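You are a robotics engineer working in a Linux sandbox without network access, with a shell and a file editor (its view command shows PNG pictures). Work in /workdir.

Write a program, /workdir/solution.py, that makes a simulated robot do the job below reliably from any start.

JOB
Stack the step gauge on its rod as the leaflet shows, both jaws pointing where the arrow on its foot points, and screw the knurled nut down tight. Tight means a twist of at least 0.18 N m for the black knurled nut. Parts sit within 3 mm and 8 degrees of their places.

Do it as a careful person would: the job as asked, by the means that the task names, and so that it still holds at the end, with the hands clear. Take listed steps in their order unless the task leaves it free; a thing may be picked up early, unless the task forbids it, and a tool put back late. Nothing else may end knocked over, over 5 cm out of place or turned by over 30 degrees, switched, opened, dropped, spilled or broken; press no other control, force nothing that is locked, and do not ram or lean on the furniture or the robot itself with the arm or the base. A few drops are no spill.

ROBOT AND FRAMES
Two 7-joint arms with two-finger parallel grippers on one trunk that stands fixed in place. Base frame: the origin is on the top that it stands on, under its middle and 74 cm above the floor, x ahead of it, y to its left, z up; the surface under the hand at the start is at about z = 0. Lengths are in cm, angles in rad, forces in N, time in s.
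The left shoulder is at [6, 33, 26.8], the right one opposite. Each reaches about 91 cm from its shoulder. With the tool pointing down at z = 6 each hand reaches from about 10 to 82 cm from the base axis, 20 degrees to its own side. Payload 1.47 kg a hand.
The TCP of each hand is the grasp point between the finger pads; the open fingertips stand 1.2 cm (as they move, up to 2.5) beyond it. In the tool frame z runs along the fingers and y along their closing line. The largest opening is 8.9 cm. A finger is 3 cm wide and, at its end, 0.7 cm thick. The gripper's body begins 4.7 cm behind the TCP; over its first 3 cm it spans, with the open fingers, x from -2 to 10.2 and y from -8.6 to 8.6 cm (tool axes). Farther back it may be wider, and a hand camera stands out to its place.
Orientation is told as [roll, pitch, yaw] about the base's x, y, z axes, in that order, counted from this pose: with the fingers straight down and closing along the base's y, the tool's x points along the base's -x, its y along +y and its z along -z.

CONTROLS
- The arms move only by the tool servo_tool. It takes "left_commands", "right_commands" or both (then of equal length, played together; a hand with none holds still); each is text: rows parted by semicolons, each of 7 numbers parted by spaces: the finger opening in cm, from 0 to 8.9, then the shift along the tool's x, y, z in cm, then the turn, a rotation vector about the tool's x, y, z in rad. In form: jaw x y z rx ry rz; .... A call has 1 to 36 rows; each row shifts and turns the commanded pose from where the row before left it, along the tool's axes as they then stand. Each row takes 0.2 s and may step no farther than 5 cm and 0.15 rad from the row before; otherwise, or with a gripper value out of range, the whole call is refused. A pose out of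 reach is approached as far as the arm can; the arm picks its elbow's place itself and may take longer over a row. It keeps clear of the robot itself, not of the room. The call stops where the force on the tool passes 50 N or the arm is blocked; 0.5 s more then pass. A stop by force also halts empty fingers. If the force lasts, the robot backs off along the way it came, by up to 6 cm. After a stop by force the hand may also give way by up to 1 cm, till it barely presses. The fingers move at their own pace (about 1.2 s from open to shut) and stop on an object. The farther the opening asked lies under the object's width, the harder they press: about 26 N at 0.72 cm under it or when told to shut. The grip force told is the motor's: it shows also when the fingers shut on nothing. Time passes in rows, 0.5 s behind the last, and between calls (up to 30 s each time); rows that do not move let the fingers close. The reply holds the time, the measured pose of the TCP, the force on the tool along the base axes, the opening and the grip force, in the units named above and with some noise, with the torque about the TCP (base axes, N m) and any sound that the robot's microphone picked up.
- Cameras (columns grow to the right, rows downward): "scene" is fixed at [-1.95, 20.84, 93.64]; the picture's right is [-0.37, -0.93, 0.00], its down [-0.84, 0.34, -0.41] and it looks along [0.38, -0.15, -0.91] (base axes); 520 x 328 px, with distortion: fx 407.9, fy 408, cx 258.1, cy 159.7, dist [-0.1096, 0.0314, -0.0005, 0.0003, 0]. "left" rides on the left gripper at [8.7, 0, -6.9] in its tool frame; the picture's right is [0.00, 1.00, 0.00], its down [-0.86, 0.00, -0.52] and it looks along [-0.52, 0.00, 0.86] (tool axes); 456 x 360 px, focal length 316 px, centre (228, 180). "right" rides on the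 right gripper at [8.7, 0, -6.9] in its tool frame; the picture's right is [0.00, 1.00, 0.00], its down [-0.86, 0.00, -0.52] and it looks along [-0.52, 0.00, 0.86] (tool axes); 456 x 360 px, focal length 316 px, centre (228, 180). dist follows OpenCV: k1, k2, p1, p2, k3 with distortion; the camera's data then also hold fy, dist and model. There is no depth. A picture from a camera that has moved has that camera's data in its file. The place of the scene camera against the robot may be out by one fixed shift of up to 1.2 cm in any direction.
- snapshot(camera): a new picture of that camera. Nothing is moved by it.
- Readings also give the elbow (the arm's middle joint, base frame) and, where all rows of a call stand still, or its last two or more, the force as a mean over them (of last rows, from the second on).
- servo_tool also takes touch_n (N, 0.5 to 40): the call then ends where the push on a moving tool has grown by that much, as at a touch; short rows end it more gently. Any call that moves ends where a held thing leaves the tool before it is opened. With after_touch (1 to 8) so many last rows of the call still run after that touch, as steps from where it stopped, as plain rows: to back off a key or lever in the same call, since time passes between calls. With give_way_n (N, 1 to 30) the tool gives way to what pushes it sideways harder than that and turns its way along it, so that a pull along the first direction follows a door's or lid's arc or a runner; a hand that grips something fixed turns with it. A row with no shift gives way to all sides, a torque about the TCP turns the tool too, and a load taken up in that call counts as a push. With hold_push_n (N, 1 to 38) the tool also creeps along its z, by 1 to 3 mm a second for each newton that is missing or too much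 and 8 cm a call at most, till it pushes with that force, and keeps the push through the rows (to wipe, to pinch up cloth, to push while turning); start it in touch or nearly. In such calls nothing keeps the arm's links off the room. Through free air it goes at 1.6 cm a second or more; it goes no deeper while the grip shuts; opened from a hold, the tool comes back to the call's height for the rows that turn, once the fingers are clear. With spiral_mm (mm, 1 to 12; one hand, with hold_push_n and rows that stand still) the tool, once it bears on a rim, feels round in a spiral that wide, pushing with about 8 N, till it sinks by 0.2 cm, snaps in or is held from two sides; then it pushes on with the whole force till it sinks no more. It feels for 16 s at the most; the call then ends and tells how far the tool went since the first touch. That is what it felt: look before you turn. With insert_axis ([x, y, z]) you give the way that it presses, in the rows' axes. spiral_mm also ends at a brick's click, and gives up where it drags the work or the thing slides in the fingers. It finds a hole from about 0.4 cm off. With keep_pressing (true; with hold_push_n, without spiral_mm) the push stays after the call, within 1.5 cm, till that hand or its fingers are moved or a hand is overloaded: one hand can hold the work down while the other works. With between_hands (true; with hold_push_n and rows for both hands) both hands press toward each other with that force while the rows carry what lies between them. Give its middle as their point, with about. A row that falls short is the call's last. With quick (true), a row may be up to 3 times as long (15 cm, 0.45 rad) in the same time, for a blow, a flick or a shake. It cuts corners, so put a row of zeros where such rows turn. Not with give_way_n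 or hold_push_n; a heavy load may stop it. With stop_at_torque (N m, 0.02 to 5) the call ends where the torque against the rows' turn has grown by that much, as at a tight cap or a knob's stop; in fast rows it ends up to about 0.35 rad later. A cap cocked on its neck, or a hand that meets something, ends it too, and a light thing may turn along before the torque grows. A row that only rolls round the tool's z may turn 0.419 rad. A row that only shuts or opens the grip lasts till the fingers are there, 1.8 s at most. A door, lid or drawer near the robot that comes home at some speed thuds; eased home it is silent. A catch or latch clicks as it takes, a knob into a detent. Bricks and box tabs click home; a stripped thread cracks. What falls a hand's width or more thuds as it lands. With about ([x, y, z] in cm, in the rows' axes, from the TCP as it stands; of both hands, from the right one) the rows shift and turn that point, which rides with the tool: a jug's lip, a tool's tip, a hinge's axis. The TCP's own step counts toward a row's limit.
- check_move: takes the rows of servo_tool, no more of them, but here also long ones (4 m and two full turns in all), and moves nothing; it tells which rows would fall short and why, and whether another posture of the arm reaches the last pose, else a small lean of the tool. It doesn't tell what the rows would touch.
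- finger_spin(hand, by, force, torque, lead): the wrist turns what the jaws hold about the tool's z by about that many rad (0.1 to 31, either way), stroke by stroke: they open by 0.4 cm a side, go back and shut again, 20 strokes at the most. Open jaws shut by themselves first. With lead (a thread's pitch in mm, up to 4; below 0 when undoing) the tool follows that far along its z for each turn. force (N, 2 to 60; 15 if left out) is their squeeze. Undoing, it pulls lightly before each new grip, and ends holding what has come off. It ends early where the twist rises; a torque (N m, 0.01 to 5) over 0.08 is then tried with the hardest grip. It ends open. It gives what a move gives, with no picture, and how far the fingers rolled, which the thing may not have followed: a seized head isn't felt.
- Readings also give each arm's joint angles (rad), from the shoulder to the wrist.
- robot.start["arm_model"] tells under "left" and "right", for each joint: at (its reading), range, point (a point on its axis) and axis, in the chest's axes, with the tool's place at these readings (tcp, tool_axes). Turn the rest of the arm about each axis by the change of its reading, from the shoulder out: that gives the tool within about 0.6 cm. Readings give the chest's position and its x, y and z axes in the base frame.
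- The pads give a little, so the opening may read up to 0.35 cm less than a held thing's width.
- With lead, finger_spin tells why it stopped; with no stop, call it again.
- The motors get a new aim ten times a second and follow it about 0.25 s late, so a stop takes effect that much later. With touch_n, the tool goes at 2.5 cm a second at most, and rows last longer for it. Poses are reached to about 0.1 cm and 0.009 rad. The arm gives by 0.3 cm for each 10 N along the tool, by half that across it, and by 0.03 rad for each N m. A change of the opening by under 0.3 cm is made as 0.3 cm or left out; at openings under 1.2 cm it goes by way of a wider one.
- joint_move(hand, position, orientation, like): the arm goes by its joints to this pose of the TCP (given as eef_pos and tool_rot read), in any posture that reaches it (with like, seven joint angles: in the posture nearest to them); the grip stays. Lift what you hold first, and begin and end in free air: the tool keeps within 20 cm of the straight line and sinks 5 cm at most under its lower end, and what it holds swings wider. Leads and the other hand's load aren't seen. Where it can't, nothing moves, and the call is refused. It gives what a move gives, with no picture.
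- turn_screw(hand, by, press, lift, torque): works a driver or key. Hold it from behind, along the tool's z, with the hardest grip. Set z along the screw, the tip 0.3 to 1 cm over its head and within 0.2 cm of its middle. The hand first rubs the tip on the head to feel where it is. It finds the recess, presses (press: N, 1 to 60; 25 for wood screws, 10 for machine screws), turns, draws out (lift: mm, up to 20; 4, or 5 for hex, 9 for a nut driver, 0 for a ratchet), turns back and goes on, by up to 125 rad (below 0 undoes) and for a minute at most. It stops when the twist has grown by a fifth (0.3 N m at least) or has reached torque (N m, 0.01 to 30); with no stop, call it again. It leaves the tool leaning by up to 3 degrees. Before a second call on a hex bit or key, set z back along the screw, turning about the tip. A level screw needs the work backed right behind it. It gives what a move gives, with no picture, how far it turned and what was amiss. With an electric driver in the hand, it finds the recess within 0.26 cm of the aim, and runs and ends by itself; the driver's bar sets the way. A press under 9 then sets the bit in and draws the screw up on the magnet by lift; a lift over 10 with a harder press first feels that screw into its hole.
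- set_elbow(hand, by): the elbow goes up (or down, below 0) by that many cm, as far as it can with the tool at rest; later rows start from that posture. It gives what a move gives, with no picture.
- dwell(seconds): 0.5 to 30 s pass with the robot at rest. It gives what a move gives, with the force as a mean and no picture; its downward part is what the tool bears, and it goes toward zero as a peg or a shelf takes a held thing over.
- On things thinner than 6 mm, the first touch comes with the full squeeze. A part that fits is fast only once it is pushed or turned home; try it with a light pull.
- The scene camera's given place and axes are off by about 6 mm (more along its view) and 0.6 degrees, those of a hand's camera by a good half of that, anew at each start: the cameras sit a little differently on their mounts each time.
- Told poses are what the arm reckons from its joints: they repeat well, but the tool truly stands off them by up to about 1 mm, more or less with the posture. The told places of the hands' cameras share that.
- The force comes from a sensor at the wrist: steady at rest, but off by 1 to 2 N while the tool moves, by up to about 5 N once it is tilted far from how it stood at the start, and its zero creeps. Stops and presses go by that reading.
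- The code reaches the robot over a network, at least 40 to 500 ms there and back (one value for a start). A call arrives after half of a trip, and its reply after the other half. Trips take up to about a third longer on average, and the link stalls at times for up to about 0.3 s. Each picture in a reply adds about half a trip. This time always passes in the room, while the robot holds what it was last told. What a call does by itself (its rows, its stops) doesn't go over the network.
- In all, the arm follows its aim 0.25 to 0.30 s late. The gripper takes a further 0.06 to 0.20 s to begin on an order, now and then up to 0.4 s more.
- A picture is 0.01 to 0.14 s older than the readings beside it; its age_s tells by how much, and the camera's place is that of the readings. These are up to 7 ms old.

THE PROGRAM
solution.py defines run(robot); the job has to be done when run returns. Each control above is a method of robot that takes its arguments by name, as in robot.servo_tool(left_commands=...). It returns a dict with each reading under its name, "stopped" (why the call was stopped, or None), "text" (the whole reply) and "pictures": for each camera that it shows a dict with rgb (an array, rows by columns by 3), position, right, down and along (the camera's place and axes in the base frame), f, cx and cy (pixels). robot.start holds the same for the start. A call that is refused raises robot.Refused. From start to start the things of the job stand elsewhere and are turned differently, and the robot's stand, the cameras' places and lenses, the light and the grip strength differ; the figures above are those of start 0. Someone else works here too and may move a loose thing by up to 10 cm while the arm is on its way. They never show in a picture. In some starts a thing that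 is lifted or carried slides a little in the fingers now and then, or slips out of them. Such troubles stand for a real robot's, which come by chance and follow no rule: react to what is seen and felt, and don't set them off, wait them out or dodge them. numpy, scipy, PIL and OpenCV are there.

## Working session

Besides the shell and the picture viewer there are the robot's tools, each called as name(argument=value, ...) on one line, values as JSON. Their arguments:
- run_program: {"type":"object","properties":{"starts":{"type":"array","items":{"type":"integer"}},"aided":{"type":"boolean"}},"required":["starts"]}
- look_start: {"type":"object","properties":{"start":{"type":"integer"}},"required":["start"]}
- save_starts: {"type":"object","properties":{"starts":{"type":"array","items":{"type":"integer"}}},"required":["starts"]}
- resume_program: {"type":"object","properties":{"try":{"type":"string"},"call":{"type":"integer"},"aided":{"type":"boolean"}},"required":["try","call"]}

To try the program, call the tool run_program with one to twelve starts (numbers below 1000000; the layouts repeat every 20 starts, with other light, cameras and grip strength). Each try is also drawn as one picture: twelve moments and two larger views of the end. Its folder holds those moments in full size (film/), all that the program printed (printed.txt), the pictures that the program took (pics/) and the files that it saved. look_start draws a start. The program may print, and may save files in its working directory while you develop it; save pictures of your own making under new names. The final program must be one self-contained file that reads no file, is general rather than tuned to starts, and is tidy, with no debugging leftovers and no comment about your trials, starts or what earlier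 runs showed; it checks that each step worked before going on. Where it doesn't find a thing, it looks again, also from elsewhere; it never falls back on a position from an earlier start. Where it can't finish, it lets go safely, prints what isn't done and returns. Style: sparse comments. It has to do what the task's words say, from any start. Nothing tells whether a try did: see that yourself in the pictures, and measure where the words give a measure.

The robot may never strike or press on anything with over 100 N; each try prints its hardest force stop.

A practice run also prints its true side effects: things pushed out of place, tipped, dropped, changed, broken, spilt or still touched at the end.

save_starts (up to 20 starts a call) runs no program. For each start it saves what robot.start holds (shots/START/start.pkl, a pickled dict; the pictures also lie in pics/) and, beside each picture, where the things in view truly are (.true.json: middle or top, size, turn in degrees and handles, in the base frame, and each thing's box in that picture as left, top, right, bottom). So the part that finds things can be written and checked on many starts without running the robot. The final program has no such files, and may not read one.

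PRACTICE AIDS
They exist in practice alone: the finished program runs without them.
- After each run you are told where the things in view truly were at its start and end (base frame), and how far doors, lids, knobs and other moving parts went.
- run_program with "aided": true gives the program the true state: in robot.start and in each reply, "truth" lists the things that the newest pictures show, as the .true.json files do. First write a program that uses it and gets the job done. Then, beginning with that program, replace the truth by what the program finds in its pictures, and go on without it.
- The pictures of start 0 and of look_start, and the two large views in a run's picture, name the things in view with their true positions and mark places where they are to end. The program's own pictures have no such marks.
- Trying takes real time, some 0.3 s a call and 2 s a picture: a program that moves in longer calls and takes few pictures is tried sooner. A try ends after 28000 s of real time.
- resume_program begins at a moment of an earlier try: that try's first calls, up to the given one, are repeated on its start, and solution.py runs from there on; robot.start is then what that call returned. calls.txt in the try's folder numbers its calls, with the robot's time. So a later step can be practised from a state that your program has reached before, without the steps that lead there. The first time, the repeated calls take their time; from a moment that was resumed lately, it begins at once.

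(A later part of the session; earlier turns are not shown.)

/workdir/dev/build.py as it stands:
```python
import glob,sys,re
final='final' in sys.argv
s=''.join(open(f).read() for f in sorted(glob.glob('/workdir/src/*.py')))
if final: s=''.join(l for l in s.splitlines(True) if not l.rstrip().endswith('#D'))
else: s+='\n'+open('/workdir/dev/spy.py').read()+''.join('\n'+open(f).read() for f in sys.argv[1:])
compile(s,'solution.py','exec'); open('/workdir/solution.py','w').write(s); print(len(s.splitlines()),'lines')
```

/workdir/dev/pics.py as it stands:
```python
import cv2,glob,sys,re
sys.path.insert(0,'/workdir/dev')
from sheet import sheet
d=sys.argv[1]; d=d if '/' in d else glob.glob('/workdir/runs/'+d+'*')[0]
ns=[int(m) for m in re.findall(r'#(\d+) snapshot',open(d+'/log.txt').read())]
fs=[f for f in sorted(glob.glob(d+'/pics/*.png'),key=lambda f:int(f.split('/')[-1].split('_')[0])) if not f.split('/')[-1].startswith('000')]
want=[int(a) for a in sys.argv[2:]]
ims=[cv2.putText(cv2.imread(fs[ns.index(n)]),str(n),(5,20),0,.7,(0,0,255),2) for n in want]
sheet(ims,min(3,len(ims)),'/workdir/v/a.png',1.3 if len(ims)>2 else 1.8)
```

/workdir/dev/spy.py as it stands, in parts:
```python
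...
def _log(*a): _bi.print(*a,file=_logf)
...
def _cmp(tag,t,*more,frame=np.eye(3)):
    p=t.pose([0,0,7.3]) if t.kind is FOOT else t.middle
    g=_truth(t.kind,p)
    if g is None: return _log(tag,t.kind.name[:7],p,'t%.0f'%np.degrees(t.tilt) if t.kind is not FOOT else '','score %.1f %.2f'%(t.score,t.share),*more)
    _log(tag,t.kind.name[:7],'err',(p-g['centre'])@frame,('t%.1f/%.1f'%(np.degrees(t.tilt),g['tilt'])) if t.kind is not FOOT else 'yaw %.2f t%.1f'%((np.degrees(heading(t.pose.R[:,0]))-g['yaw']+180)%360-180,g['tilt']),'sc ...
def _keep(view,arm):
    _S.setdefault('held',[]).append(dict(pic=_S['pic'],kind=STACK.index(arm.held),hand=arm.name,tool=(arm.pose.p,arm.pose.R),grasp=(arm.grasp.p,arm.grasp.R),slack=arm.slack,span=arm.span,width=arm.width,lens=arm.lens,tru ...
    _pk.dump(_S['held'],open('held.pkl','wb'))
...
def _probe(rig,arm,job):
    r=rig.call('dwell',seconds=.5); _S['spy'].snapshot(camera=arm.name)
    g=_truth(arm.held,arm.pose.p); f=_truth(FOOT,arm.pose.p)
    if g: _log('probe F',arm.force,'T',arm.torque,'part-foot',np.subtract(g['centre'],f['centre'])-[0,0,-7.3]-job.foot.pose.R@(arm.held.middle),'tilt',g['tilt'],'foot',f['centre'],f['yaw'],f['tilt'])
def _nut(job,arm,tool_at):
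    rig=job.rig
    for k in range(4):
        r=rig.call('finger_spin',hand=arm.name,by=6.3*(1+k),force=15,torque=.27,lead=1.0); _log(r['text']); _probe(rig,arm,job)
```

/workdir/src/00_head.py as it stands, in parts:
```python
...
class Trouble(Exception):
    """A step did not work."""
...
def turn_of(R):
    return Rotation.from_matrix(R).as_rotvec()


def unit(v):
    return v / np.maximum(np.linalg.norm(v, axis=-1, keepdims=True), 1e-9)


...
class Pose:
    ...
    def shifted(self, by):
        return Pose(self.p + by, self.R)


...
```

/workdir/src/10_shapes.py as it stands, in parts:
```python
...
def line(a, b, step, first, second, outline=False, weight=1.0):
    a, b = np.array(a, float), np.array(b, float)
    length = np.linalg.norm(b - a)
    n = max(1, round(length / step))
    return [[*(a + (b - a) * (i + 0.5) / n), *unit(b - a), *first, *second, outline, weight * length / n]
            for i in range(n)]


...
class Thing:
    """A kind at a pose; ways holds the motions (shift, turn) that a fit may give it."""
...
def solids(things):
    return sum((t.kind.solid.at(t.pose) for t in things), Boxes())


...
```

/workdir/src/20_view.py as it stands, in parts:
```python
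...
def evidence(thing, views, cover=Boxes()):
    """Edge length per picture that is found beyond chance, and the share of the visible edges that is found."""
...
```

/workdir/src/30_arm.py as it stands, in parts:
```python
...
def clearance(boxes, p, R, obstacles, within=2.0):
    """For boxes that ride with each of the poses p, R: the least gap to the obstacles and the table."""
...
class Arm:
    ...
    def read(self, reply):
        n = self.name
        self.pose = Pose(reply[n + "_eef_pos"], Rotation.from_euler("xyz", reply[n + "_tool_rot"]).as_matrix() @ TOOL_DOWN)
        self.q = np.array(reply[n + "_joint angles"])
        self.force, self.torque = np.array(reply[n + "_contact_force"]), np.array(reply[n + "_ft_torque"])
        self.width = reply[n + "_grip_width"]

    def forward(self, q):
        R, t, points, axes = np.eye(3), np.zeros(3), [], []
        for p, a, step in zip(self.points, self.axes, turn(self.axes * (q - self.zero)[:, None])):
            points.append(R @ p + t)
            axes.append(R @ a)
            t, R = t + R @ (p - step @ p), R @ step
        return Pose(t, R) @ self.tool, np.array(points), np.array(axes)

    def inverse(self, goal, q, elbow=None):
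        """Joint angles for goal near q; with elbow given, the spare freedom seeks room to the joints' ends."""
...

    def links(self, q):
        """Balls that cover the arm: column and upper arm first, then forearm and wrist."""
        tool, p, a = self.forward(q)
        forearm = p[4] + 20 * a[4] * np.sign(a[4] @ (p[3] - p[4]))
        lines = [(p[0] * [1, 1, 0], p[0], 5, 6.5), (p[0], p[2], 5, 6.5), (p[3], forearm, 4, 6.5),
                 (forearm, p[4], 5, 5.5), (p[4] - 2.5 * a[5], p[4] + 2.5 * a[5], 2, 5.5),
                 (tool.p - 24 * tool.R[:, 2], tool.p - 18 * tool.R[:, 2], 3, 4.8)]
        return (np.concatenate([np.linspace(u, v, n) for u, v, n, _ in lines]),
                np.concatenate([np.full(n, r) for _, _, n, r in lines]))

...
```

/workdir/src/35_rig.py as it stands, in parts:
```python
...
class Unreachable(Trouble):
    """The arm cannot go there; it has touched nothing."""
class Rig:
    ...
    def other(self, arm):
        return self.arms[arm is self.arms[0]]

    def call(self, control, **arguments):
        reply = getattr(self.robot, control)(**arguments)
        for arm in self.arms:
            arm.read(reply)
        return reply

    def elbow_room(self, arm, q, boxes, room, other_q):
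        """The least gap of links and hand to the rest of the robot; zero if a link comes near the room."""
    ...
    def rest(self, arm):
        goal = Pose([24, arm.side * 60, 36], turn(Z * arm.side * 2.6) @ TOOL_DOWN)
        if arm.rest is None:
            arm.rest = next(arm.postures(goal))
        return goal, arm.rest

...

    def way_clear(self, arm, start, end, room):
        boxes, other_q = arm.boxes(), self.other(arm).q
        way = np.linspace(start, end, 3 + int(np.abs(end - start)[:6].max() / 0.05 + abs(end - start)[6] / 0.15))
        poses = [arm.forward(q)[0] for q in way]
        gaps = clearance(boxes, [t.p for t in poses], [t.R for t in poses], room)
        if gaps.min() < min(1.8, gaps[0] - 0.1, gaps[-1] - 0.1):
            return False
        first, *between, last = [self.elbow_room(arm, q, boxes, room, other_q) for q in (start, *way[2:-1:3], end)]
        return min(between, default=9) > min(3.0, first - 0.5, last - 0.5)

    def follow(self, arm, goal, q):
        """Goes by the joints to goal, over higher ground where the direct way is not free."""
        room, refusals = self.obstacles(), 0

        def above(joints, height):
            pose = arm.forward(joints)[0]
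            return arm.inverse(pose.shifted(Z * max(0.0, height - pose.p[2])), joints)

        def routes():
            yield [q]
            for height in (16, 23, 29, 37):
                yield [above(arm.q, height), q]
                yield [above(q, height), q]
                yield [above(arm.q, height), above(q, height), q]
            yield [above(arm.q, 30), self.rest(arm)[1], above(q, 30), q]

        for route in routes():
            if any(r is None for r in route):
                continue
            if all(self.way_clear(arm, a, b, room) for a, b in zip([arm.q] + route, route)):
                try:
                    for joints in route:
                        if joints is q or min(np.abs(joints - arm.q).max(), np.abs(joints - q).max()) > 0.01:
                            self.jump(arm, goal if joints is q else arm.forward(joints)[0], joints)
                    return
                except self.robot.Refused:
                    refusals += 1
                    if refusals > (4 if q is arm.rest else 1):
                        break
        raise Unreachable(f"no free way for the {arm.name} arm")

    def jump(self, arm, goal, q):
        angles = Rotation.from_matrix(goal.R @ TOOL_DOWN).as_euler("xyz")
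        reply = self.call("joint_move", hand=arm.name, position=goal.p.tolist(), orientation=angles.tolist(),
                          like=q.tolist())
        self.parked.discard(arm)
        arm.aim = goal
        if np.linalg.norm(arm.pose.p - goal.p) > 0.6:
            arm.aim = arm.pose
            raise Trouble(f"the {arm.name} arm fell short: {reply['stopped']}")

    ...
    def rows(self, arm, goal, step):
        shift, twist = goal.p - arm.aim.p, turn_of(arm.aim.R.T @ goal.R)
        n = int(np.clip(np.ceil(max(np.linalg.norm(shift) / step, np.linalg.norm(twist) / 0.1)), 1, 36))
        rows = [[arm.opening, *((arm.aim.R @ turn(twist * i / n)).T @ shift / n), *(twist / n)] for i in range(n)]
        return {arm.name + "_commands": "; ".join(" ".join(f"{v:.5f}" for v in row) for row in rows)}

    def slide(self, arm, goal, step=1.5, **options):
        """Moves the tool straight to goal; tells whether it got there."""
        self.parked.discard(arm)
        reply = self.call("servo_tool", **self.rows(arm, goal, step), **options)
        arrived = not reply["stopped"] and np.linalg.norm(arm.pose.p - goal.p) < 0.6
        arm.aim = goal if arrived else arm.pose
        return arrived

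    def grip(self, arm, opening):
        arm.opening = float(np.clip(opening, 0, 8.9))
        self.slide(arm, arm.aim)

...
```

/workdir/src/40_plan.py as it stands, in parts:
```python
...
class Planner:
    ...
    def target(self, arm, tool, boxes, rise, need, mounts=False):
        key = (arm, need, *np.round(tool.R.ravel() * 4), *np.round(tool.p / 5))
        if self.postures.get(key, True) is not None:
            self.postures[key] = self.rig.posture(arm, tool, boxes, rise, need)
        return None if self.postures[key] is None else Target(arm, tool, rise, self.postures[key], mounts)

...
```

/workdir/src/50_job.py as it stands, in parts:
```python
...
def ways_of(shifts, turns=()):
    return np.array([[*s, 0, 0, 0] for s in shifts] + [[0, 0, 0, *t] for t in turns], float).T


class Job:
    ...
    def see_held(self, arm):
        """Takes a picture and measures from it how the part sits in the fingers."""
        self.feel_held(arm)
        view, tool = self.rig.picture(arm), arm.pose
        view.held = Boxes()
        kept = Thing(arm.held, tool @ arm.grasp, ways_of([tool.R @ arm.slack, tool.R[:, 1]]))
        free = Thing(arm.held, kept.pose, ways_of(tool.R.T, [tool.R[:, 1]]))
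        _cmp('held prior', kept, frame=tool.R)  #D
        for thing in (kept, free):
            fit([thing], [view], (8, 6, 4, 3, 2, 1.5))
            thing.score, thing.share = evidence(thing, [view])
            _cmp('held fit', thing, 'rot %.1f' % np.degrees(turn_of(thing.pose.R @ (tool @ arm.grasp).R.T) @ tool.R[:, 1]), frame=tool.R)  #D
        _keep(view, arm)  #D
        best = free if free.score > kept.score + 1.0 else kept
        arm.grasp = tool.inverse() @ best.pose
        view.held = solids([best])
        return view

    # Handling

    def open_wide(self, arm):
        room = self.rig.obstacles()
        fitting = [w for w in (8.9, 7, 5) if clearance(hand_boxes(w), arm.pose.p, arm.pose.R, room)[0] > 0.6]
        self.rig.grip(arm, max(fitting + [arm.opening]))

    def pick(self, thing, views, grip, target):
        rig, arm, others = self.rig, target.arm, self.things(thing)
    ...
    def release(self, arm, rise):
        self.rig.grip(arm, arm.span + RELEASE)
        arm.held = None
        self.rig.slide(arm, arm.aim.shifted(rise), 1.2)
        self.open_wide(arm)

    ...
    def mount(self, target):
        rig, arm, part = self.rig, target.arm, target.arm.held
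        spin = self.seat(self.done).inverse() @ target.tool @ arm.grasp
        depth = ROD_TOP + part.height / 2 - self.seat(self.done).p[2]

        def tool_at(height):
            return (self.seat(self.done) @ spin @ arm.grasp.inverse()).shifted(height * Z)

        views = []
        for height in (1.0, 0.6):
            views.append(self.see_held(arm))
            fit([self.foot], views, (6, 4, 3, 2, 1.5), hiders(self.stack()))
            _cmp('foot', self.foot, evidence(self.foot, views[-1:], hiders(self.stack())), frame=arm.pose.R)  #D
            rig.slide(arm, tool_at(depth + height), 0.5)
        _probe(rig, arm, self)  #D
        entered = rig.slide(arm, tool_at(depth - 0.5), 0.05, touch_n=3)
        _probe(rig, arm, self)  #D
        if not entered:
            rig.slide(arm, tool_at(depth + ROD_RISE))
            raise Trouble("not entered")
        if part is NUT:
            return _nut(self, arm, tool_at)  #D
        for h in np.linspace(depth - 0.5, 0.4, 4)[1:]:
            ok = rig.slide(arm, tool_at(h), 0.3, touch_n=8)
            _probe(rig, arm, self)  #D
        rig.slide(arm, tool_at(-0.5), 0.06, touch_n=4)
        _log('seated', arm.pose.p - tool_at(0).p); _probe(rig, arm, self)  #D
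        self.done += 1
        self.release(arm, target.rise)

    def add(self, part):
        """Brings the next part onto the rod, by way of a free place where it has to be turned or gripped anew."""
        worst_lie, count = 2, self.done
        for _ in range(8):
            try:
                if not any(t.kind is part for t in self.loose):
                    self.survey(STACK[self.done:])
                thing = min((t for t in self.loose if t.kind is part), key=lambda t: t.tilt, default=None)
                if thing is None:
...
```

View /workdir/v/a.png

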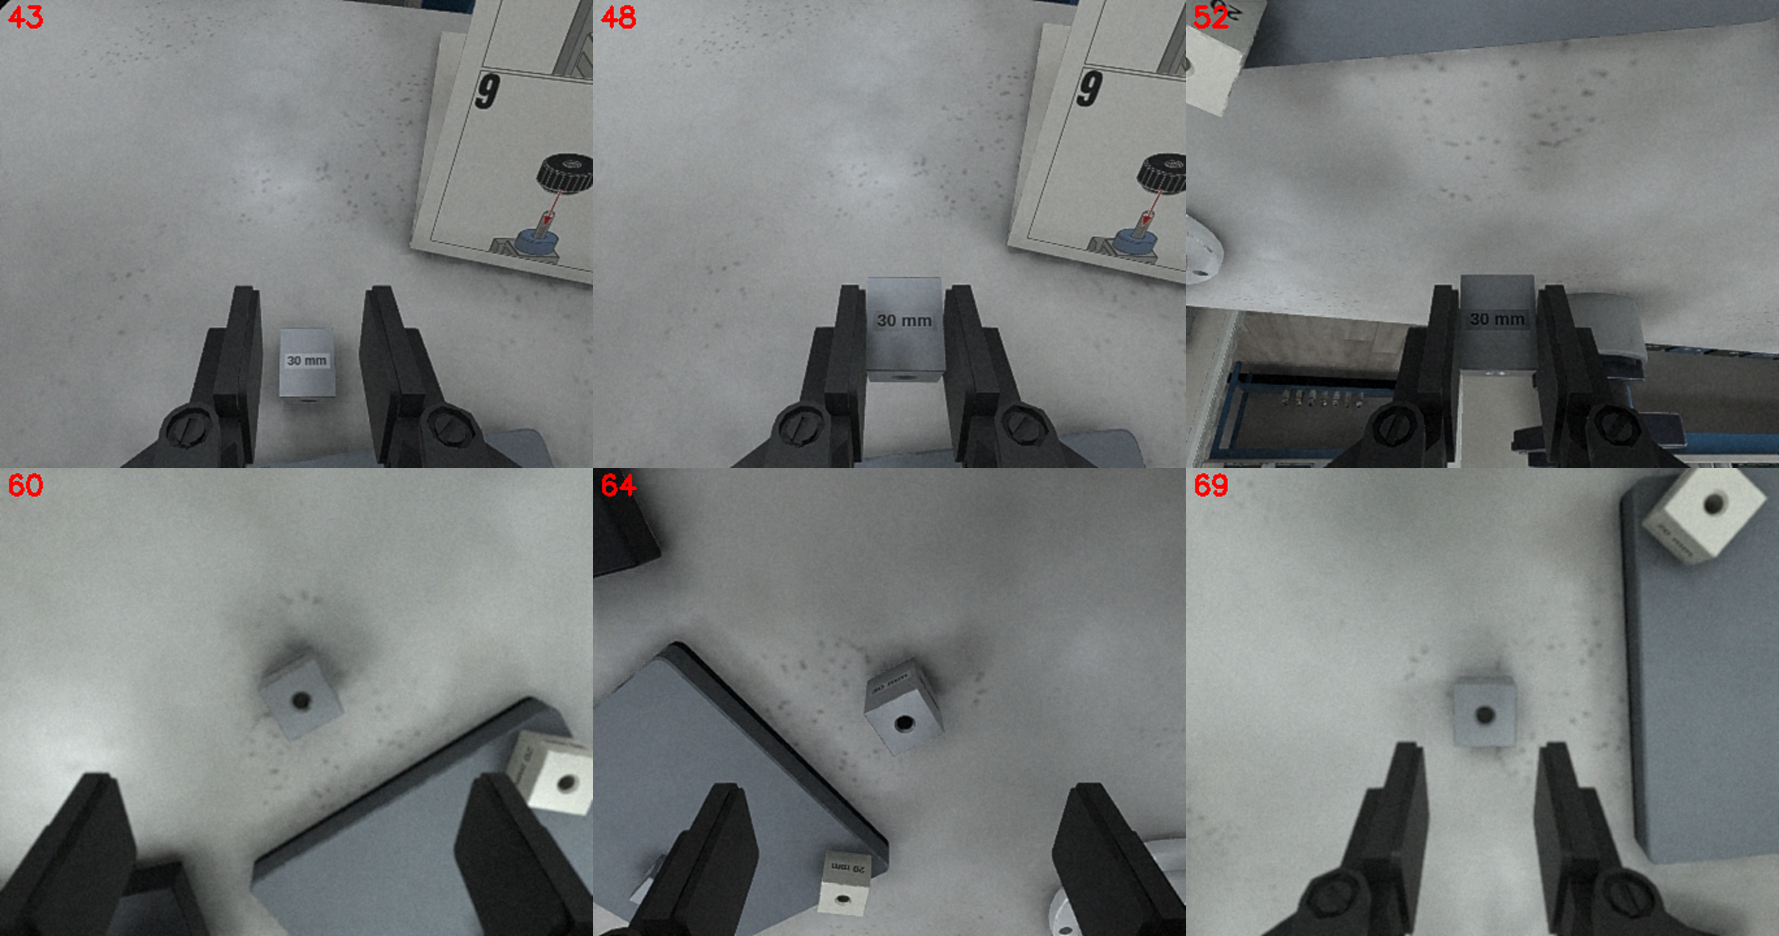

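```bash
cd /workdir
python3 - <<'E'
p='/workdir/src/35_rig.py'; s=open(p).read()
a=s.index("    def way_clear"); b=s.index("    def jump")
s=s[:a]+'''    def way_clear(self, arm, start, end, room):
        boxes, other_q = arm.boxes(), self.other(arm).q
        way = np.linspace(start, end, 3 + int(np.abs(end - start)[:6].max() / 0.03 + abs(end - start)[6] / 0.12))
        poses = [arm.forward(q)[0] for q in way]
        gaps = clearance(boxes, [t.p for t in poses], [t.R for t in poses], room, 3.0)
        if gaps.min() < min(2.5, gaps[0] - 0.2, gaps[-1] - 0.2):
            return False
        first, *between, last = [self.elbow_room(arm, q, boxes, room, other_q) for q in (start, *way[2:-1:4], end)]
        return min(between, default=9) > min(3.0, first - 0.5, last - 0.5)

    def follow(self, arm, goal, q):
        """Goes by the joints to goal; a long way leads up, across and down."""
        room, refusals = self.obstacles(), 0

        def above(joints, height):
            pose = arm.forward(joints)[0]
            return arm.inverse(pose.shifted(Z * max(0.0, height - pose.p[2])), joints)

        def routes():
            if np.linalg.norm(goal.p - arm.pose.p) < 15 and np.abs(q - arm.q)[:6].max() < 0.6:
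                yield [q]
            for height in (23, 29, 37, 19):
                yield [above(arm.q, height), above(q, height), q]
            yield [above(arm.q, 30), self.rest(arm)[1], above(q, 30), q]

        for route in routes():
            if any(r is None for r in route):
                continue
            ways = [(a, b) for a, b in zip([arm.q] + route, route) if np.abs(b - a).max() > 0.01]
            if all(self.way_clear(arm, a, b, room) for a, b in ways):
                try:
                    for joints in [stop for a, b in ways for stop in arm.legs(a, b)][:-1]:
                        self.jump(arm, arm.forward(joints)[0], joints)
                    return self.jump(arm, goal, q)
                except self.robot.Refused:
                    refusals += 1
                    if refusals > (4 if q is arm.rest else 1):
                        break
        raise Unreachable(f"no free way for the {arm.name} arm")

'''+s[b:]
s=s.replace('''    def grip(self, arm, opening):''','''    def press(self, arm, goal):
        """Moves the tool a short way and returns the force at rest there."""
        self.call("servo_tool", **self.rows(arm, goal, 0.3))
        arm.aim = goal
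        return arm.force

    def grip(self, arm, opening):''')
open(p,'w').write(s)
p='/workdir/src/30_arm.py'; s=open(p).read()
s=s.replace('''    def links(self, q):''','''    def legs(self, start, end):
        """Stops on the joints' way to end, between which the tool keeps near a straight line."""
        p = np.array([self.forward(q)[0].p for q in np.linspace(start, end, 7)])
        if np.linalg.norm(p - np.linspace(p[0], p[-1], 7), axis=1).max() < 10 and p[:, 2].min() > p[::6, 2].min() - 2.5:
            return [end]
        return self.legs(start, (start + end) / 2) + self.legs((start + end) / 2, end)

    def links(self, q):''')
open(p,'w').write(s)

p='/workdir/src/50_job.py'; s=open(p).read()
a=s.index("        kept = Thing(arm.held"); b=s.index("    # Handling")
s=s[:a]+'''        kept = Thing(arm.held, tool @ arm.grasp, ways_of([tool.R @ arm.slack, tool.R[:, 1]]))
        free = Thing(arm.held, kept.pose, ways_of(tool.R.T, [tool.R[:, 1]]))
        _cmp('held prior', kept, frame=tool.R)  #D
        for thing in (kept, free):
            fit([thing], [view], (8, 6, 4, 3, 2, 1.5))
            thing.score, thing.share = evidence(thing, [view])
            _cmp('held fit', thing, 'rot %.1f' % np.degrees(turn_of(thing.pose.R @ (tool @ arm.grasp).R.T) @ tool.R[:, 1]), frame=tool.R)  #D
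        _keep(view, arm)  #D
        slid = (np.linalg.norm(free.pose.p - kept.pose.p) > 0.35 or np.linalg.norm(turn_of(free.pose.R @ kept.pose.R.T)) > 0.05)
        best = free if slid and free.score > kept.score + 0.5 else kept
        seen = tool.inverse() @ best.pose
        arm.grasp = seen.shifted(Y * (arm.grasp.p[1] - seen.p[1]))
        view.held = solids([best])
        return view

'''+s[b:]
a=s.index("        _probe(rig, arm, self)  #D\n        entered"); b=s.index("    def add(")
s=s[:a]+'''        _trials(self, arm, tool_at, depth)  #D
        zero, shift = rig.press(arm, arm.aim), np.zeros(3)
        height, shift = self.feel_down(arm, tool_at, zero, depth + 0.15, depth - 0.5, shift)
        if height > depth - 0.45:
            if part is NUT:
                return _nut(self, arm, tool_at)  #D
            rig.slide(arm, tool_at(depth + ROD_RISE))
            raise Trouble("not entered")
        if part is NUT:
            return _nut(self, arm, tool_at)  #D
        for height in np.linspace(height, 0.3, 1 + int(np.ceil((height - 0.3) / 2.5)))[1:]:
            rig.slide(arm, tool_at(height).shifted(shift), 0.4, touch_n=10)
            force = arm.force - zero
            _log('down %.1f' % height, force, shift, arm.pose.p - tool_at(height).p)  #D
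            shift = shift + force * [1, 1, 0] / 70
        height, shift = self.feel_down(arm, tool_at, zero, 0.2, -0.6, shift, 1)
        _log('seated', height, arm.pose.p - tool_at(0).p); _probe(rig, arm, self)  #D
        self.done += 1
        self.release(arm, target.rise)

    def feel_down(self, arm, tool_at, zero, height, lowest, shift, patience=4):
        """Lowers the tool in small steps, giving way sideways, till it is at lowest or borne."""
        borne = 0
        for _ in range(24):
            force = self.rig.press(arm, tool_at(height).shifted(shift)) - zero
            _log('  feel %.2f' % (height - lowest), force, shift, arm.pose.p - tool_at(height).p - shift)  #D
            side = force * [1, 1, 0]
            borne = borne + 1 if force[2] > 2.5 and (patience == 1 or np.linalg.norm(side) < 0.7) else 0
            if borne >= patience or (height <= lowest and force[2] < 2):
                break
            if np.linalg.norm(side) > 0.5:
                shift = shift + side / 70 + 0.02 * unit(side) * (force[2] > 1.5)
            height = max(lowest, height - np.clip((4.5 - force[2]) / 35, -0.1, 0.13))
        return height + max(0.0, force[2]) / 35, shift

'''+s[b:]
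open(p,'w').write(s)
E
cat >> dev/spy.py <<'E'
def _trials(job,arm,tool_at,depth): pass
E
cat > dev/exp2.py <<'E'
def _trials(job,arm,tool_at,depth):
    rig=job.rig
    if job.done>1: return
    zero=rig.press(arm,arm.aim)
    for k,(r,a) in enumerate(((.15,0),(.2,2),(.3,4))):
        off=r*np.array([np.cos(a),np.sin(a),0]); _log('TRIAL own',off)
        rig.slide(arm,tool_at(depth+.6).shifted(off),.5)
        h,sh=job.feel_down(arm,tool_at,zero,depth+.15,depth-.5,off); _log('RESULT own',r,'%.2f'%(h-depth),sh)
        rig.slide(arm,tool_at(depth+.6).shifted(sh),.3)
    rig.slide(arm,tool_at(depth+.6),.5)
E
python3 dev/build.py dev/exp2.py
```

```text
1519 lines
```

run_program(starts=[119,116,105,115,113,117], aided=true)

```text
start 119: the program ran to its end; ended at 525 s after 289 calls; force stops 0; side effects: none; picture: runs/011_start119/film.png
truly, at the start (base frame, cm): step gauge foot middle [35.5, -6.0, 7.3], turned 14.0 degrees; tall steel stacking block middle [33.6, 19.0, 3.3], turned -86.0 degrees; measuring jaw middle [38.1, -24.3, 2.3], turned -40.0 degrees; white ceramic stacking block middle [38.6, 14.7, 2.8], turned -26.0 degrees; grey carbide stacking block middle [23.5, 9.0, 0.5], turned 50.0 degrees; measuring jaw middle [32.3, -17.5, 2.3], turned 72.0 degrees; short steel stacking block middle [40.8, 6.8, 0.8], turned 165.0 degrees; blue thrust collar middle [40.0, -30.2, 2.3], turned 159.0 degrees; black knurled nut middle [25.7, -27.2, 2.6], turned 9.0 degrees; step gauge leaflet middle [58.0, -1.8, 13.3], turned -97.0 degrees; grey step gauge board middle [33.2, 17.4, 0.9], turned -97.0 degrees; beige step gauge board middle [32.9, -24.7, 0.9], turned -97.0 degrees
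truly, at the end (base frame, cm): step gauge foot middle [35.5, -6.0, 7.3], turned 14.0 degrees; tall steel stacking block middle [35.5, -6.0, 3.7], turned -76.0 degrees; measuring jaw middle [45.1, -46.6, 0.5], turned -41.0 degrees; white ceramic stacking block middle [38.6, 14.7, 2.8], turned -26.0 degrees; grey carbide stacking block middle [23.5, 9.0, 0.5], turned 50.0 degrees; measuring jaw middle [48.1, -34.6, 0.5], turned 72.0 degrees; short steel stacking block middle [40.8, 6.8, 0.8], turned 165.0 degrees; blue thrust collar middle [40.0, -30.2, 2.3], turned 159.0 degrees; black knurled nut middle [25.7, -27.2, 2.6], turned 9.0 degrees; beige step gauge board middle [32.9, -24.7, 0.9], turned -97.0 degrees
Not done: the jaw could not be stacked

start 116: the program ran to its end; ended at 830 s after 465 calls; force stops 0; side effects: none; picture: runs/011_start116/film.png
truly, at the start (base frame, cm): step gauge foot middle [27.9, -9.2, 7.3], turned 13.0 degrees; tall steel stacking block middle [26.5, 15.0, 3.3], turned -143.0 degrees; measuring jaw middle [38.4, -25.0, 2.3], turned 81.0 degrees; white ceramic stacking block middle [26.4, 23.5, 2.8], turned 159.0 degrees; grey carbide stacking block middle [35.8, 19.7, 2.3], turned -61.0 degrees; measuring jaw middle [23.9, -32.3, 2.3], turned 44.0 degrees; short steel stacking block middle [38.7, 12.4, 1.2], turned 178.0 degrees; blue thrust collar middle [41.7, -35.3, 0.5], turned 59.0 degrees; black knurled nut middle [31.8, -24.2, 2.6], turned 89.0 degrees; grey step gauge board middle [29.4, 16.0, 0.9], turned -118.0 degrees; step gauge leaflet middle [53.5, -16.2, 13.3], turned -85.0 degrees; beige step gauge board middle [31.4, -28.3, 0.9], turned -98.0 degrees
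truly, at the end (base frame, cm): step gauge foot middle [27.9, -9.2, 7.3], turned 13.0 degrees; tall steel stacking block middle [27.9, -9.2, 3.7], turned 103.0 degrees; measuring jaw middle [26.0, -9.6, 5.7], turned 12.0 degrees; white ceramic stacking block middle [27.9, -9.3, 7.2], turned 103.0 degrees; grey carbide stacking block middle [27.9, -9.2, 8.7], turned 13.0 degrees; measuring jaw middle [42.0, -49.5, 0.5], turned 44.0 degrees; short steel stacking block middle [38.7, 12.4, 1.2], turned 178.0 degrees; blue thrust collar middle [41.7, -35.3, 0.5], turned 59.0 degrees; black knurled nut middle [31.8, -24.2, 2.6], turned 89.0 degrees; beige step gauge board middle [31.4, -28.3, 0.9], turned -98.0 degrees; step gauge leaflet middle [53.5, -16.2, 13.3], turned -85.0 degrees; sample carton middle [87.0, -49.0, 15.5], turned 0.0 degrees
Not done: the jaw could not be stacked

start 105: the program ran to its end; ended at 484 s after 356 calls; force stops 0; side effects: sg jaw1 is still touched; picture: runs/011_start105/film.png
truly, at the start (base frame, cm): step gauge foot middle [26.1, 4.4, 7.3], turned 124.0 degrees; tall steel stacking block middle [27.1, 26.3, 3.3], turned -26.0 degrees; measuring jaw middle [34.2, -26.6, 2.3], turned 70.0 degrees; white ceramic stacking block middle [25.8, 31.3, 2.8], turned 155.0 degrees; grey carbide stacking block middle [33.8, 28.1, 2.3], turned -8.0 degrees; measuring jaw middle [28.7, -11.5, 2.3], turned 146.0 degrees; short steel stacking block middle [39.4, 32.5, 2.6], turned 31.0 degrees; blue thrust collar middle [24.7, -22.3, 1.1], turned 86.0 degrees; black knurled nut middle [40.9, -25.1, 2.6], turned -57.0 degrees; beige step gauge board middle [35.1, -18.7, 0.9], turned -102.0 degrees; grey step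 gauge board middle [32.2, 26.6, 0.9], turned -84.0 degrees; step gauge leaflet middle [59.2, 7.9, 13.3], turned -94.0 degrees
truly, at the end (base frame, cm): step gauge foot middle [26.1, 4.4, 7.3], turned 124.0 degrees; tall steel stacking block middle [26.1, 4.4, 3.7], turned 34.0 degrees; measuring jaw middle [28.7, 0.5, 2.7], turned 125.0 degrees; white ceramic stacking block middle [26.1, 4.3, 6.2], turned -146.0 degrees; grey carbide stacking block middle [26.1, 4.4, 7.7], turned 34.0 degrees; measuring jaw middle [27.4, 2.4, 17.8], turned 124.0 degrees; short steel stacking block middle [39.4, 32.5, 2.6], turned 31.0 degrees; blue thrust collar middle [24.7, -22.3, 1.1], turned 86.0 degrees; black knurled nut middle [40.9, -25.1, 2.6], turned -57.0 degrees; beige step gauge board middle [35.1, -18.7, 0.9], turned -102.0 degrees; grey step gauge board middle [32.2, 26.6, 0.9], turned -84.0 degrees; step gauge leaflet middle [59.2, 7.9, 13.3], turned -94.0 degrees
Not done: not entered

start 115: the program ran to its end; ended at 243 s after 153 calls; force stops 0; side effects: none; picture: runs/011_start115/film.png
truly, at the start (base frame, cm): step gauge foot middle [30.1, -0.2, 7.3], turned -90.0 degrees; tall steel stacking block middle [41.8, 24.9, 1.2], turned -146.0 degrees; measuring jaw middle [40.1, -22.0, 2.3], turned -48.0 degrees; white ceramic stacking block middle [23.3, 22.9, 2.8], turned -113.0 degrees; grey carbide stacking block middle [37.9, 11.5, 1.2], turned -143.0 degrees; measuring jaw middle [32.3, -14.2, 2.3], turned -150.0 degrees; short steel stacking block middle [32.9, 21.2, 2.6], turned -55.0 degrees; blue thrust collar middle [39.2, -27.9, 2.3], turned -136.0 degrees; black knurled nut middle [28.1, -31.2, 0.8],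 turned 112.0 degrees; step gauge leaflet middle [59.4, 0.3, 13.3], turned -89.0 degrees; grey step gauge board middle [31.4, 19.4, 0.9], turned -68.0 degrees; beige step gauge board middle [35.3, -23.9, 0.9], turned -113.0 degrees
truly, at the end (base frame, cm): step gauge foot middle [30.1, -0.2, 7.3], turned -90.0 degrees; tall steel stacking block middle [30.0, -0.3, 3.7], turned -180.0 degrees; measuring jaw middle [46.3, -16.4, 0.5], turned -152.0 degrees; white ceramic stacking block middle [23.3, 22.9, 2.8], turned -113.0 degrees; grey carbide stacking block middle [37.9, 11.5, 1.2], turned -143.0 degrees; measuring jaw middle [32.3, -14.2, 2.3], turned -150.0 degrees; short steel stacking block middle [32.9, 21.2, 2.6], turned -55.0 degrees; blue thrust collar middle [39.2, -27.9, 2.3], turned -136.0 degrees; black knurled nut middle [28.1, -31.2, 0.8], turned 112.0 degrees; beige step gauge board middle [35.3, -23.9, 0.9], turned -113.0 degrees; step gauge leaflet middle [59.4, 0.3, 13.3], turned -89.0 degrees
Not done: the right arm fell short: stopped (right hand): the held thing left the tool; the commanded pose is now the measured one

start 113: the program ran to its end; ended at 149 s after 104 calls; force stops 0; side effects: none; picture: runs/011_start113/film.png
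truly, at the start (base frame, cm): step gauge foot middle [34.3, -1.9, 7.3], turned -172.0 degrees; tall steel stacking block middle [36.1, 11.1, 3.3], turned -28.0 degrees; measuring jaw middle [43.5, -12.8, 2.0], turned -25.0 degrees; white ceramic stacking block middle [26.0, 24.7, 2.8], turned -156.0 degrees; grey carbide stacking block middle [26.2, 10.7, 2.3], turned 5.0 degrees; measuring jaw middle [31.3, -16.4, 2.3], turned 164.0 degrees; short steel stacking block middle [37.1, 17.0, 2.6], turned -24.0 degrees; blue thrust collar middle [35.7, -26.9, 2.3], turned 66.0 degrees; black knurled nut middle [39.6, -19.9, 2.6], turned 73.0 degrees; grey step gauge board middle [30.6, 17.2, 0.9], turned -99.0 degrees; beige step gauge board middle [34.0, -19.8, 0.9], turned -97.0 degrees; step gauge leaflet middle [59.4, -5.0, 13.3], turned -91.0 degrees
truly, at the end (base frame, cm): tall steel stacking block middle [46.8, 28.6, 1.2], turned -177.0 degrees; short steel stacking block middle [37.1, 17.0, 2.6], turned -24.0 degrees; grey step gauge board middle [30.6, 17.2, 0.9], turned -99.0 degrees; step gauge leaflet middle [59.4, -5.0, 13.3], turned -91.0 degrees; yellow polishing cloth middle [10.0, -73.3, 1.9], its own corners [[4.5, -73.5, 0.1], [10.0, -81.5, 0.1], [15.1, -81.2, 0.5], [8.9, -59.4, 0.1]], 27% lying open
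Not done: the left arm fell short: stopped (left hand): the arm was blocked; the commanded pose is now the measured one

start 117: the program ran to its end; ended at 334 s after 170 calls; force stops 0; side effects: none; picture: runs/011_start117/film.png
truly, at the start (base frame, cm): step gauge foot middle [34.7, 1.3, 7.3], turned 7.0 degrees; tall steel stacking block middle [30.9, 17.4, 3.3], turned -152.0 degrees; measuring jaw middle [41.1, -12.6, 2.3], turned -30.0 degrees; white ceramic stacking block middle [38.0, 28.3, 1.2], turned -59.0 degrees; grey carbide stacking block middle [24.3, 15.0, 2.3], turned -70.0 degrees; measuring jaw middle [29.0, -11.8, 2.3], turned 135.0 degrees; short steel stacking block middle [27.0, 30.9, 1.2], turned 8.0 degrees; blue thrust collar middle [30.7, -25.7, 2.3], turned 87.0 degrees; black knurled nut middle [24.4, -19.5, 1.4], turned 86.0 degrees; beige step gauge board middle [34.3, -18.3, 0.9], turned -96.0 degrees; step gauge leaflet middle [57.7, 9.3, 13.3], turned -92.0 degrees; grey step gauge board middle [29.2, 21.6, 0.9], turned -66.0 degrees
truly, at the end (base frame, cm): step gauge foot middle [34.7, 1.3, 7.3], turned 7.0 degrees; tall steel stacking block middle [34.7, 1.3, 3.7], turned 97.0 degrees; measuring jaw middle [51.1, -24.0, 0.5], turned -30.0 degrees; white ceramic stacking block middle [38.0, 28.3, 1.2], turned -59.0 degrees; grey carbide stacking block middle [24.3, 15.0, 2.3], turned -70.0 degrees; measuring jaw middle [31.3, -18.7, 2.3], turned 131.0 degrees; short steel stacking block middle [27.0, 30.9, 1.2], turned 8.0 degrees; black knurled nut middle [24.4, -19.5, 1.4], turned 86.0 degrees; beige step gauge board middle [34.3, -18.3, 0.9], turned -96.0 degrees; grey step gauge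 board middle [29.2, 21.6, 0.9], turned -66.0 degrees; step gauge leaflet middle [57.7, 9.3, 13.3], turned -92.0 degrees
truly, parts that move: lot scanner power button slides from 0 (shut) to 3 (open) mm: -0 at the start, -0 to -0 on the way, -0 at the end
Not done: the fingers missed the jaw
```

```bash
cd /workdir && grep -h RESULT runs/011_*/log.txt | tr '\n' ';'; echo; grep -E 'TRIAL|feel|RESULT|down|seated|probe' runs/011_start119/log.txt | head -75
```

```text
RESULT own 0.15 -0.50 [-0.08 -0.01  0.  ];RESULT own 0.2 -0.49 [-0.14  0.02  0.  ];RESULT own 0.3 -0.49 [-0.2  -0.11  0.  ];RESULT own 0.15 -0.46 [-0.02  0.08  0.  ];RESULT own 0.2 -0.49 [-0.07  0.16  0.  ];RESULT own 0.3 -0.41 [-0.2  -0.23  0.  ];RESULT own 0.15 -0.50 [ 0.13 -0.04  0.  ];RESULT own 0.2 -0.50 [0.03 0.05 0.  ];RESULT own 0.3 -0.18 [-0.22 -0.36  0.  ];RESULT own 0.15 -0.50 [-0.01  0.06  0.  ];RESULT own 0.2 -0.50 [-0.07  0.16  0.  ];RESULT own 0.3 -0.04 [-0.23 -0.19  0.  ];RESULT own 0.15 -0.49 [0.15 0.   0.  ];RESULT own 0.2 -0.37 [-0.06  0.21  0.  ];RESULT own 0.3 -0.40 [-0.16 -0.18  0.  ];RESULT own 0.15 -0.50 [-0.01  0.06  0.  ];RESULT own 0.2 -0.50 [-0.1   0.16  0.  ];RESULT own 0.3 -0.11 [-0.25 -0.21  0.  ];RESULT own 0.15 -0.50 [0.15 0.   0.  ];RESULT own 0.2 -0.40 [-0.05  0.17  0.  ];RESULT own 0.3 -0.46 [-0.06 -0.21  0.  ];
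TRIAL own [0.15 0.   0.  ]
  feel 0.65 [ 0.4  0.1 -0.2] [0.15 0.   0.  ] [ 0.02 -0.01  0.02]
  feel 0.52 [ 0.4 -0.1 -0.2] [0.15 0.   0.  ] [ 0.03 -0.   -0.02]
  feel 0.39 [ 0.4  0.  -0.1] [0.15 0.   0.  ] [ 0.03 -0.    0.08]
  feel 0.26 [ 0.4  0.1 -0.3] [0.15 0.   0.  ] [0.03 0.03 0.  ]
  feel 0.13 [ 0.4  0.  -0.3] [0.15 0.   0.  ] [0.01 0.04 0.  ]
  feel 0.00 [ 0.2 -0.1  0.1] [0.15 0.   0.  ] [0.01 0.04 0.09]
RESULT own 0.15 -0.50 [0.15 0.   0.  ]
TRIAL own [-0.08  0.18  0.  ]
  feel 0.65 [ 0.4 -0.2 -0.1] [-0.08  0.18  0.  ] [0.05 0.06 0.06]
  feel 0.52 [ 0.4 -0.2 -0.4] [-0.08  0.18  0.  ] [0.05 0.08 0.03]
  feel 0.39 [ 0.6  0.1 -0.2] [-0.08  0.18  0.  ] [0.06 0.07 0.04]
  feel 0.26 [ 0.7 -0.3 -0.1] [-0.07  0.18  0.  ] [0.06 0.07 0.03]
  feel 0.13 [ 0.7 -0.4  1.4] [-0.06  0.18  0.  ] [0.06 0.09 0.09]
  feel 0.04 [0.3 0.2 3.6] [-0.05  0.17  0.  ] [0.05 0.09 0.18]
  feel 0.02 [0.2 0.2 3.6] [-0.05  0.17  0.  ] [0.05 0.08 0.21]
  feel 0.00 [0.2 0.2 3.6] [-0.05  0.17  0.  ] [0.05 0.08 0.22]
  feel 0.00 [0.3 0.2 3.6] [-0.05  0.17  0.  ] [0.05 0.08 0.22]
RESULT own 0.2 -0.40 [-0.05  0.17  0.  ]
TRIAL own [-0.2  -0.23  0.  ]
  feel 0.65 [ 0.5  0.  -0.3] [-0.2  -0.23  0.  ] [0.06 0.05 0.07]
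  feel 0.52 [ 0.6 -0.1 -0.4] [-0.2  -0.23  0.  ] [0.07 0.06 0.04]
  feel 0.39 [ 0.7 -0.2 -0.4] [-0.19 -0.23  0.  ] [0.06 0.06 0.13]
  feel 0.26 [ 0.7  0.  -0.1] [-0.18 -0.23  0.  ] [0.04 0.07 0.06]
  feel 0.13 [ 0.9 -0.1  0.3] [-0.17 -0.23  0.  ] [0.03 0.09 0.08]
  feel 0.01 [1.4 0.3 1.6] [-0.15 -0.23  0.  ] [0.08 0.11 0.14]
  feel 0.00 [2.2 0.8 2.1] [-0.12 -0.22  0.  ] [0.03 0.1  0.15]
  feel 0.00 [1.5 0.5 1.5] [-0.06 -0.21  0.  ] [-0.01  0.08  0.15]
RESULT own 0.3 -0.46 [-0.06 -0.21  0.  ]
  feel 0.65 [-0.2 -0.1  0. ] [0. 0. 0.] [0.02 0.09 0.1 ]
  feel 0.52 [-0.2  0.   0.2] [0. 0. 0.] [0.01 0.06 0.07]
  feel 0.40 [-0.1  0.   0.3] [0. 0. 0.] [0.02 0.07 0.05]
  feel 0.28 [-0.2  0.1  0.2] [0. 0. 0.] [0.02 0.07 0.13]
  feel 0.16 [-0.1  0.   0.4] [0. 0. 0.] [0.02 0.1  0.07]
  feel 0.04 [ 0.1 -0.3  0.8] [0. 0. 0.] [0.   0.08 0.06]
  feel 0.00 [0.  0.1 0.6] [0. 0. 0.] [-0.01  0.09  0.09]
down 9.8 [ 1.4 -2.3  0.9] [0. 0. 0.] [0.02 0.01 0.18]
down 7.4 [ 0.1 -0.7  0.5] [ 0.02 -0.03  0.  ] [ 0.04 -0.01  0.06]
down 5.0 [-0.1 -0.2  0. ] [ 0.02 -0.04  0.  ] [ 0.03 -0.03  0.09]
down 2.7 [ 0.5 -0.7  0.3] [ 0.02 -0.05  0.  ] [ 0.01 -0.03  0.08]
down 0.3 [-0.1  0.1 -0.1] [ 0.03 -0.06  0.  ] [ 0.02 -0.03  0.13]
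  feel 0.80 [0.1 0.  0. ] [ 0.03 -0.05  0.  ] [-0.01  0.01  0.17]
  feel 0.67 [ 0.2 -0.2 -0.2] [ 0.03 -0.05  0.  ] [-0.    0.04  0.12]
  feel 0.54 [ 0.  -0.1 -0.1] [ 0.03 -0.05  0.  ] [-0.02  0.01  0.08]
  feel 0.41 [ 0.1 -0.3  0. ] [ 0.03 -0.05  0.  ] [-0.02  0.01  0.17]
  feel 0.28 [-0.7  0.5  3.3] [ 0.03 -0.05  0.  ] [-0.01  0.04  0.27]
seated -0.22285714285714284 [ 0.01 -0.01 -0.05]
probe F [-0.2  0.2  2.2] T [0.14 0.03 0.03] part-foot [-0.1  0.   3.7] tilt 1 foot [35.5, -6.0, 7.3] 14.0 0
```

```bash
cd /workdir && for s in 119 116 105 115 113 117; do echo == $s; grep -E '^(pick|place|MISS|seated|  REF)' runs/011_start$s/log.txt | cut -c1-110; done | sed 's/ mm [a-z]* block//' | tr '\n' '|' | sed 's/==/\n==/g'
```

```text
== 119|pick 30 left lean 20 [-1.75  0.    1.56] 2.4 2.4|place True lean 20 [35.84 -7.7   5.01]|seated -0.22285714285714284 [ 0.01 -0.01 -0.05]|pick jaw right lean 0 [-1.   0.   2.4] 2.4 2.4|place False lean 0 [ 48.32 -33.5    2.89]|pick jaw right lean 1 [-1.    0.    2.69] 2.4 2.4|place False lean 0 [ 48.29 -33.61   3.18]|pick jaw right lean 1 [-1.    0.    2.69] 2.4 2.4|place False lean 0 [ 48.3  -33.61   3.22]|pick jaw right lean 0 [-1.   -0.   -2.39] 2.4 2.4|place False lean 0 [ 42.71 -45.61   2.93]|pick jaw right lean 1 [-1.    0.   -2.69] 2.4 2.4|place False lean 0 [ 42.74 -47.13   3.23]|pick jaw right lean 0 [-1.   0.  -2.7] 2.4 2.4|place False lean 0 [ 44.32 -47.2    3.21]|pick jaw right lean 1 [-1.    0.    2.69] 2.4 2.4|place False lean 0 [ 44.28 -47.16   3.31]|pick jaw right lean 0 [-1.   0.   2.7] 2.4 2.4|place False lean 0 [ 45.83 -47.22   3.21]|
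== 116|pick 30 left lean 20 [1.76 0.   1.58] 2.4 2.4|place True lean 20 [ 28.36 -10.93   5.02]|seated 0.18571428571428572 [0.06 0.09 0.2 ]|pick jaw right lean -0 [-3.7 -0.   2.2] 2.4 2.4|place True lean -0 [ 24.45 -10.09   7.65]|seated -0.13714285714285712 [ 0.09  0.01 -0.15]|pick 20 left lean 20 [-1.76  0.    2.08] 2.4 2.4|place True lean 20 [ 28.41 -10.97   9.12]|seated 0.22285714285714286 [0.01 0.04 0.18]|pick 10 left lean 3 [0.   0.89 2.37] 2.4 2.4|place True lean 2 [ 28.18 -10.44  11.32]|seated 0.8657142857142857 [ 0.07 -0.01  1.49]|pick jaw left lean 0 [-1.  -0.   2.2] 2.4 2.4|pick jaw right lean 20 [-0.74  0.    2.58] 2.4 2.4|place False lean 20 [ 41.5  -48.54   3.13]|pick jaw right lean 0 [-1.   0.   2.4] 2.4 2.4|place False lean 0 [ 42.72 -48.82   2.88]|pick jaw right lean 0 [-1.   0.   2.4] 2.4 2.4|place False lean 0 [ 42.69 -48.84   2.81]|pick jaw right lean 0 [-1.   0.   2.7] 2.4 2.4|place False lean 0 [ 42.7  -48.83   3.21]|pick jaw right lean 0 [-1.   0.   2.4] 2.4 2.4|place False lean 0 [ 42.68 -48.84   2.79]|pick jaw right lean 0 [-1.   0.   2.4] 2.4 2.4|place False lean 0 [ 42.71 -48.83   2.89]|pick jaw right lean 0 [-1.  -0.   2.4] 2.4 2.4|place False lean 0 [ 42.71 -48.82   2.86]|pick jaw right lean 0 [-1.   0.   2.4] 2.4 2.4|place False lean 0 [ 42.73 -48.8    2.78]|
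== 105|pick 30 left lean 19 [ 0.   -1.74  1.53] 2.4 2.4|place True lean 20 [27.62  5.42  5.07]|seated 0.2142857142857143 [-0.13  0.01  0.22]|pick jaw left lean -0 [-3.7 -0.   2.2] 2.4 2.4|place True lean -0 [28.2   1.15  7.84]|seated -0.6 [ 0.07 -0.09 -0.64]|pick 20 left lean 21 [1.76 0.   2.29] 2.4 2.4|place True lean 20 [27.58  5.35  9.18]|seated -0.6 [-0.13 -0.05 -0.59]|pick 10 left lean -0 [ 0.  -0.9  2.2] 2.4 2.4|place True lean -0 [26.78  4.78 10.77]|seated -0.6 [-0.03  0.02 -0.6 ]|pick jaw right lean 0 [-3.7  0.   2.2] 2.4 2.4|place True lean -0 [28.22  1.14 11.7 ]|
== 115|pick 30 right lean 59 [0.   2.35 2.19] 2.4 2.4|place True lean -30 [27.71 -0.22  5.56]|  REFUSED joint_move right it found no way there; nothing moved {'position': [27.708, -0.216, 23.0], 'like': [|seated 0.06571428571428571 [ 0.05 -0.02  0.2 ]|pick jaw right lean -0 [-3.7 -0.   2.2] 2.4 2.4|place True lean -0 [30.19  3.44  7.72]|
== 113|pick 30 left lean 20 [0.   1.75 1.76] 2.4 2.4|place True lean 20 [34.04 -0.14  5.2 ]|place True lean 20 [34.04 -0.14  5.2 ]|place False lean 20 [46.6  27.69  3.2 ]|  REFUSED joint_move left it found no way there; nothing moved {'position': [42.748, 18.4, 19.954], 'like': [-|  REFUSED joint_move left it found no way there; nothing moved {'position': [46.6, 27.688, 19.0], 'like': [0.7|place False lean 10 [46.31 27.84  3.67]|  REFUSED joint_move left it found no way there; nothing moved {'position': [42.721, 18.82, 19.595], 'like': [|  REFUSED joint_move left it found no way there; nothing moved {'position': [46.314, 27.837, 19.0], 'like': [0|place False lean 30 [46.84 27.57  3.14]|place False lean 20 [46.6  27.69  3.2 ]|  REFUSED joint_move left it found no way there; nothing moved {'position': [42.656, 18.451, 19.296], 'like': |  REFUSED joint_move left it found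 no way there; nothing moved {'position': [46.602, 27.692, 19.0], 'like': [0|place False lean 10 [46.31 27.84  3.67]|  REFUSED joint_move left it found no way there; nothing moved {'position': [42.721, 18.82, 19.595], 'like': [|  REFUSED joint_move left it found no way there; nothing moved {'position': [46.314, 27.837, 19.0], 'like': [0|place False lean 30 [46.84 27.57  3.14]|place False lean 20 [46.6  27.69  3.2 ]|  REFUSED joint_move left it found no way there; nothing moved {'position': [42.656, 18.451, 19.296], 'like': |  REFUSED joint_move left it found no way there; nothing moved {'position': [46.602, 27.692, 19.0], 'like': [0|place False lean 10 [46.31 27.84  3.67]|  REFUSED joint_move left it found no way there; nothing moved {'position': [42.721, 18.82, 19.595], 'like': [|  REFUSED joint_move left it found no way there; nothing moved {'position': [46.314, 27.837, 19.0], 'like': [0|place False lean 30 [46.84 27.57  3.14]|place False lean 20 [46.6  27.69  3.2 ]|  REFUSED joint_move left it found no way there; nothing moved {'position': [42.656, 18.451, 19.296], 'like': |  REFUSED joint_move left it found no way there; nothing moved {'position': [46.602, 27.692, 19.0], 'like': [0|place False lean 10 [46.31 27.84  3.67]|  REFUSED joint_move left it found no way there; nothing moved {'position': [42.721, 18.82, 19.595], 'like': [|  REFUSED joint_move left it found no way there; nothing moved {'position': [46.314, 27.837, 19.0], 'like': [0|place False lean 30 [46.84 27.57  3.14]|place False lean -30 [44.87 28.57  4.35]|  REFUSED joint_move left it found no way there; nothing moved {'position': [41.68, 18.67, 16.175], 'like': [-|  REFUSED joint_move left it found no way there; nothing moved {'position': [41.568, 17.563, 14.375], 'like': |place False lean -20 [45.25 28.37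  4.38]|  REFUSED joint_move left it found no way there; nothing moved {'position': [42.097, 19.434, 17.115], 'like': |  REFUSED joint_move left it found no way there; nothing moved {'position': [41.962, 18.926, 15.181], 'like': |place False lean -30 [44.87 28.57  4.35]|  REFUSED joint_move left it found no way there; nothing moved {'position': [41.68, 18.67, 16.175], 'like': [-|  REFUSED joint_move left it found no way there; nothing moved {'position': [41.568, 17.563, 14.375], 'like': |place False lean -10 [45.63 28.18  4.27]|  REFUSED joint_move left it found no way there; nothing moved {'position': [42.436, 19.513, 18.139], 'like': |  REFUSED joint_move left it found no way there; nothing moved {'position': [42.311, 19.284, 16.173], 'like': |place False lean -20 [45.25 28.37  4.38]|  REFUSED joint_move left it found no way there; nothing moved {'position': [42.097, 19.434, 17.115], 'like': |  REFUSED joint_move left it found no way there; nothing moved {'position': [41.962, 18.926, 15.181], 'like': |place False lean 0 [45.99 28.    4.03]|  REFUSED joint_move left it found no way there; nothing moved {'position': [42.71, 19.324, 19.178], 'like': [|  REFUSED joint_move left it found no way there; nothing moved {'position': [45.986, 28.002, 19.0], 'like': [0|place False lean 60 [47.46 28.64  2.79]|pick 30 left lean 60 [ 0.    2.09 -1.87] 2.4 2.4|
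== 117|pick 30 left lean 20 [1.76 0.   1.58] 2.4 2.4|place True lean 20 [34.83 -0.56  4.98]|seated 0.12 [0.03 0.13 0.19]|pick jaw right lean 1 [-1.   -0.   -2.39] 2.4 2.4|place False lean 0 [ 50.36 -24.49   3.04]|pick jaw right lean 0 [-1.  -0.  -2.4] 2.4 2.4|place False lean 0 [ 51.86 -24.49   2.95]|pick jaw right lean 10 [ 0.03 -0.    2.43] 2.4 2.4|
```

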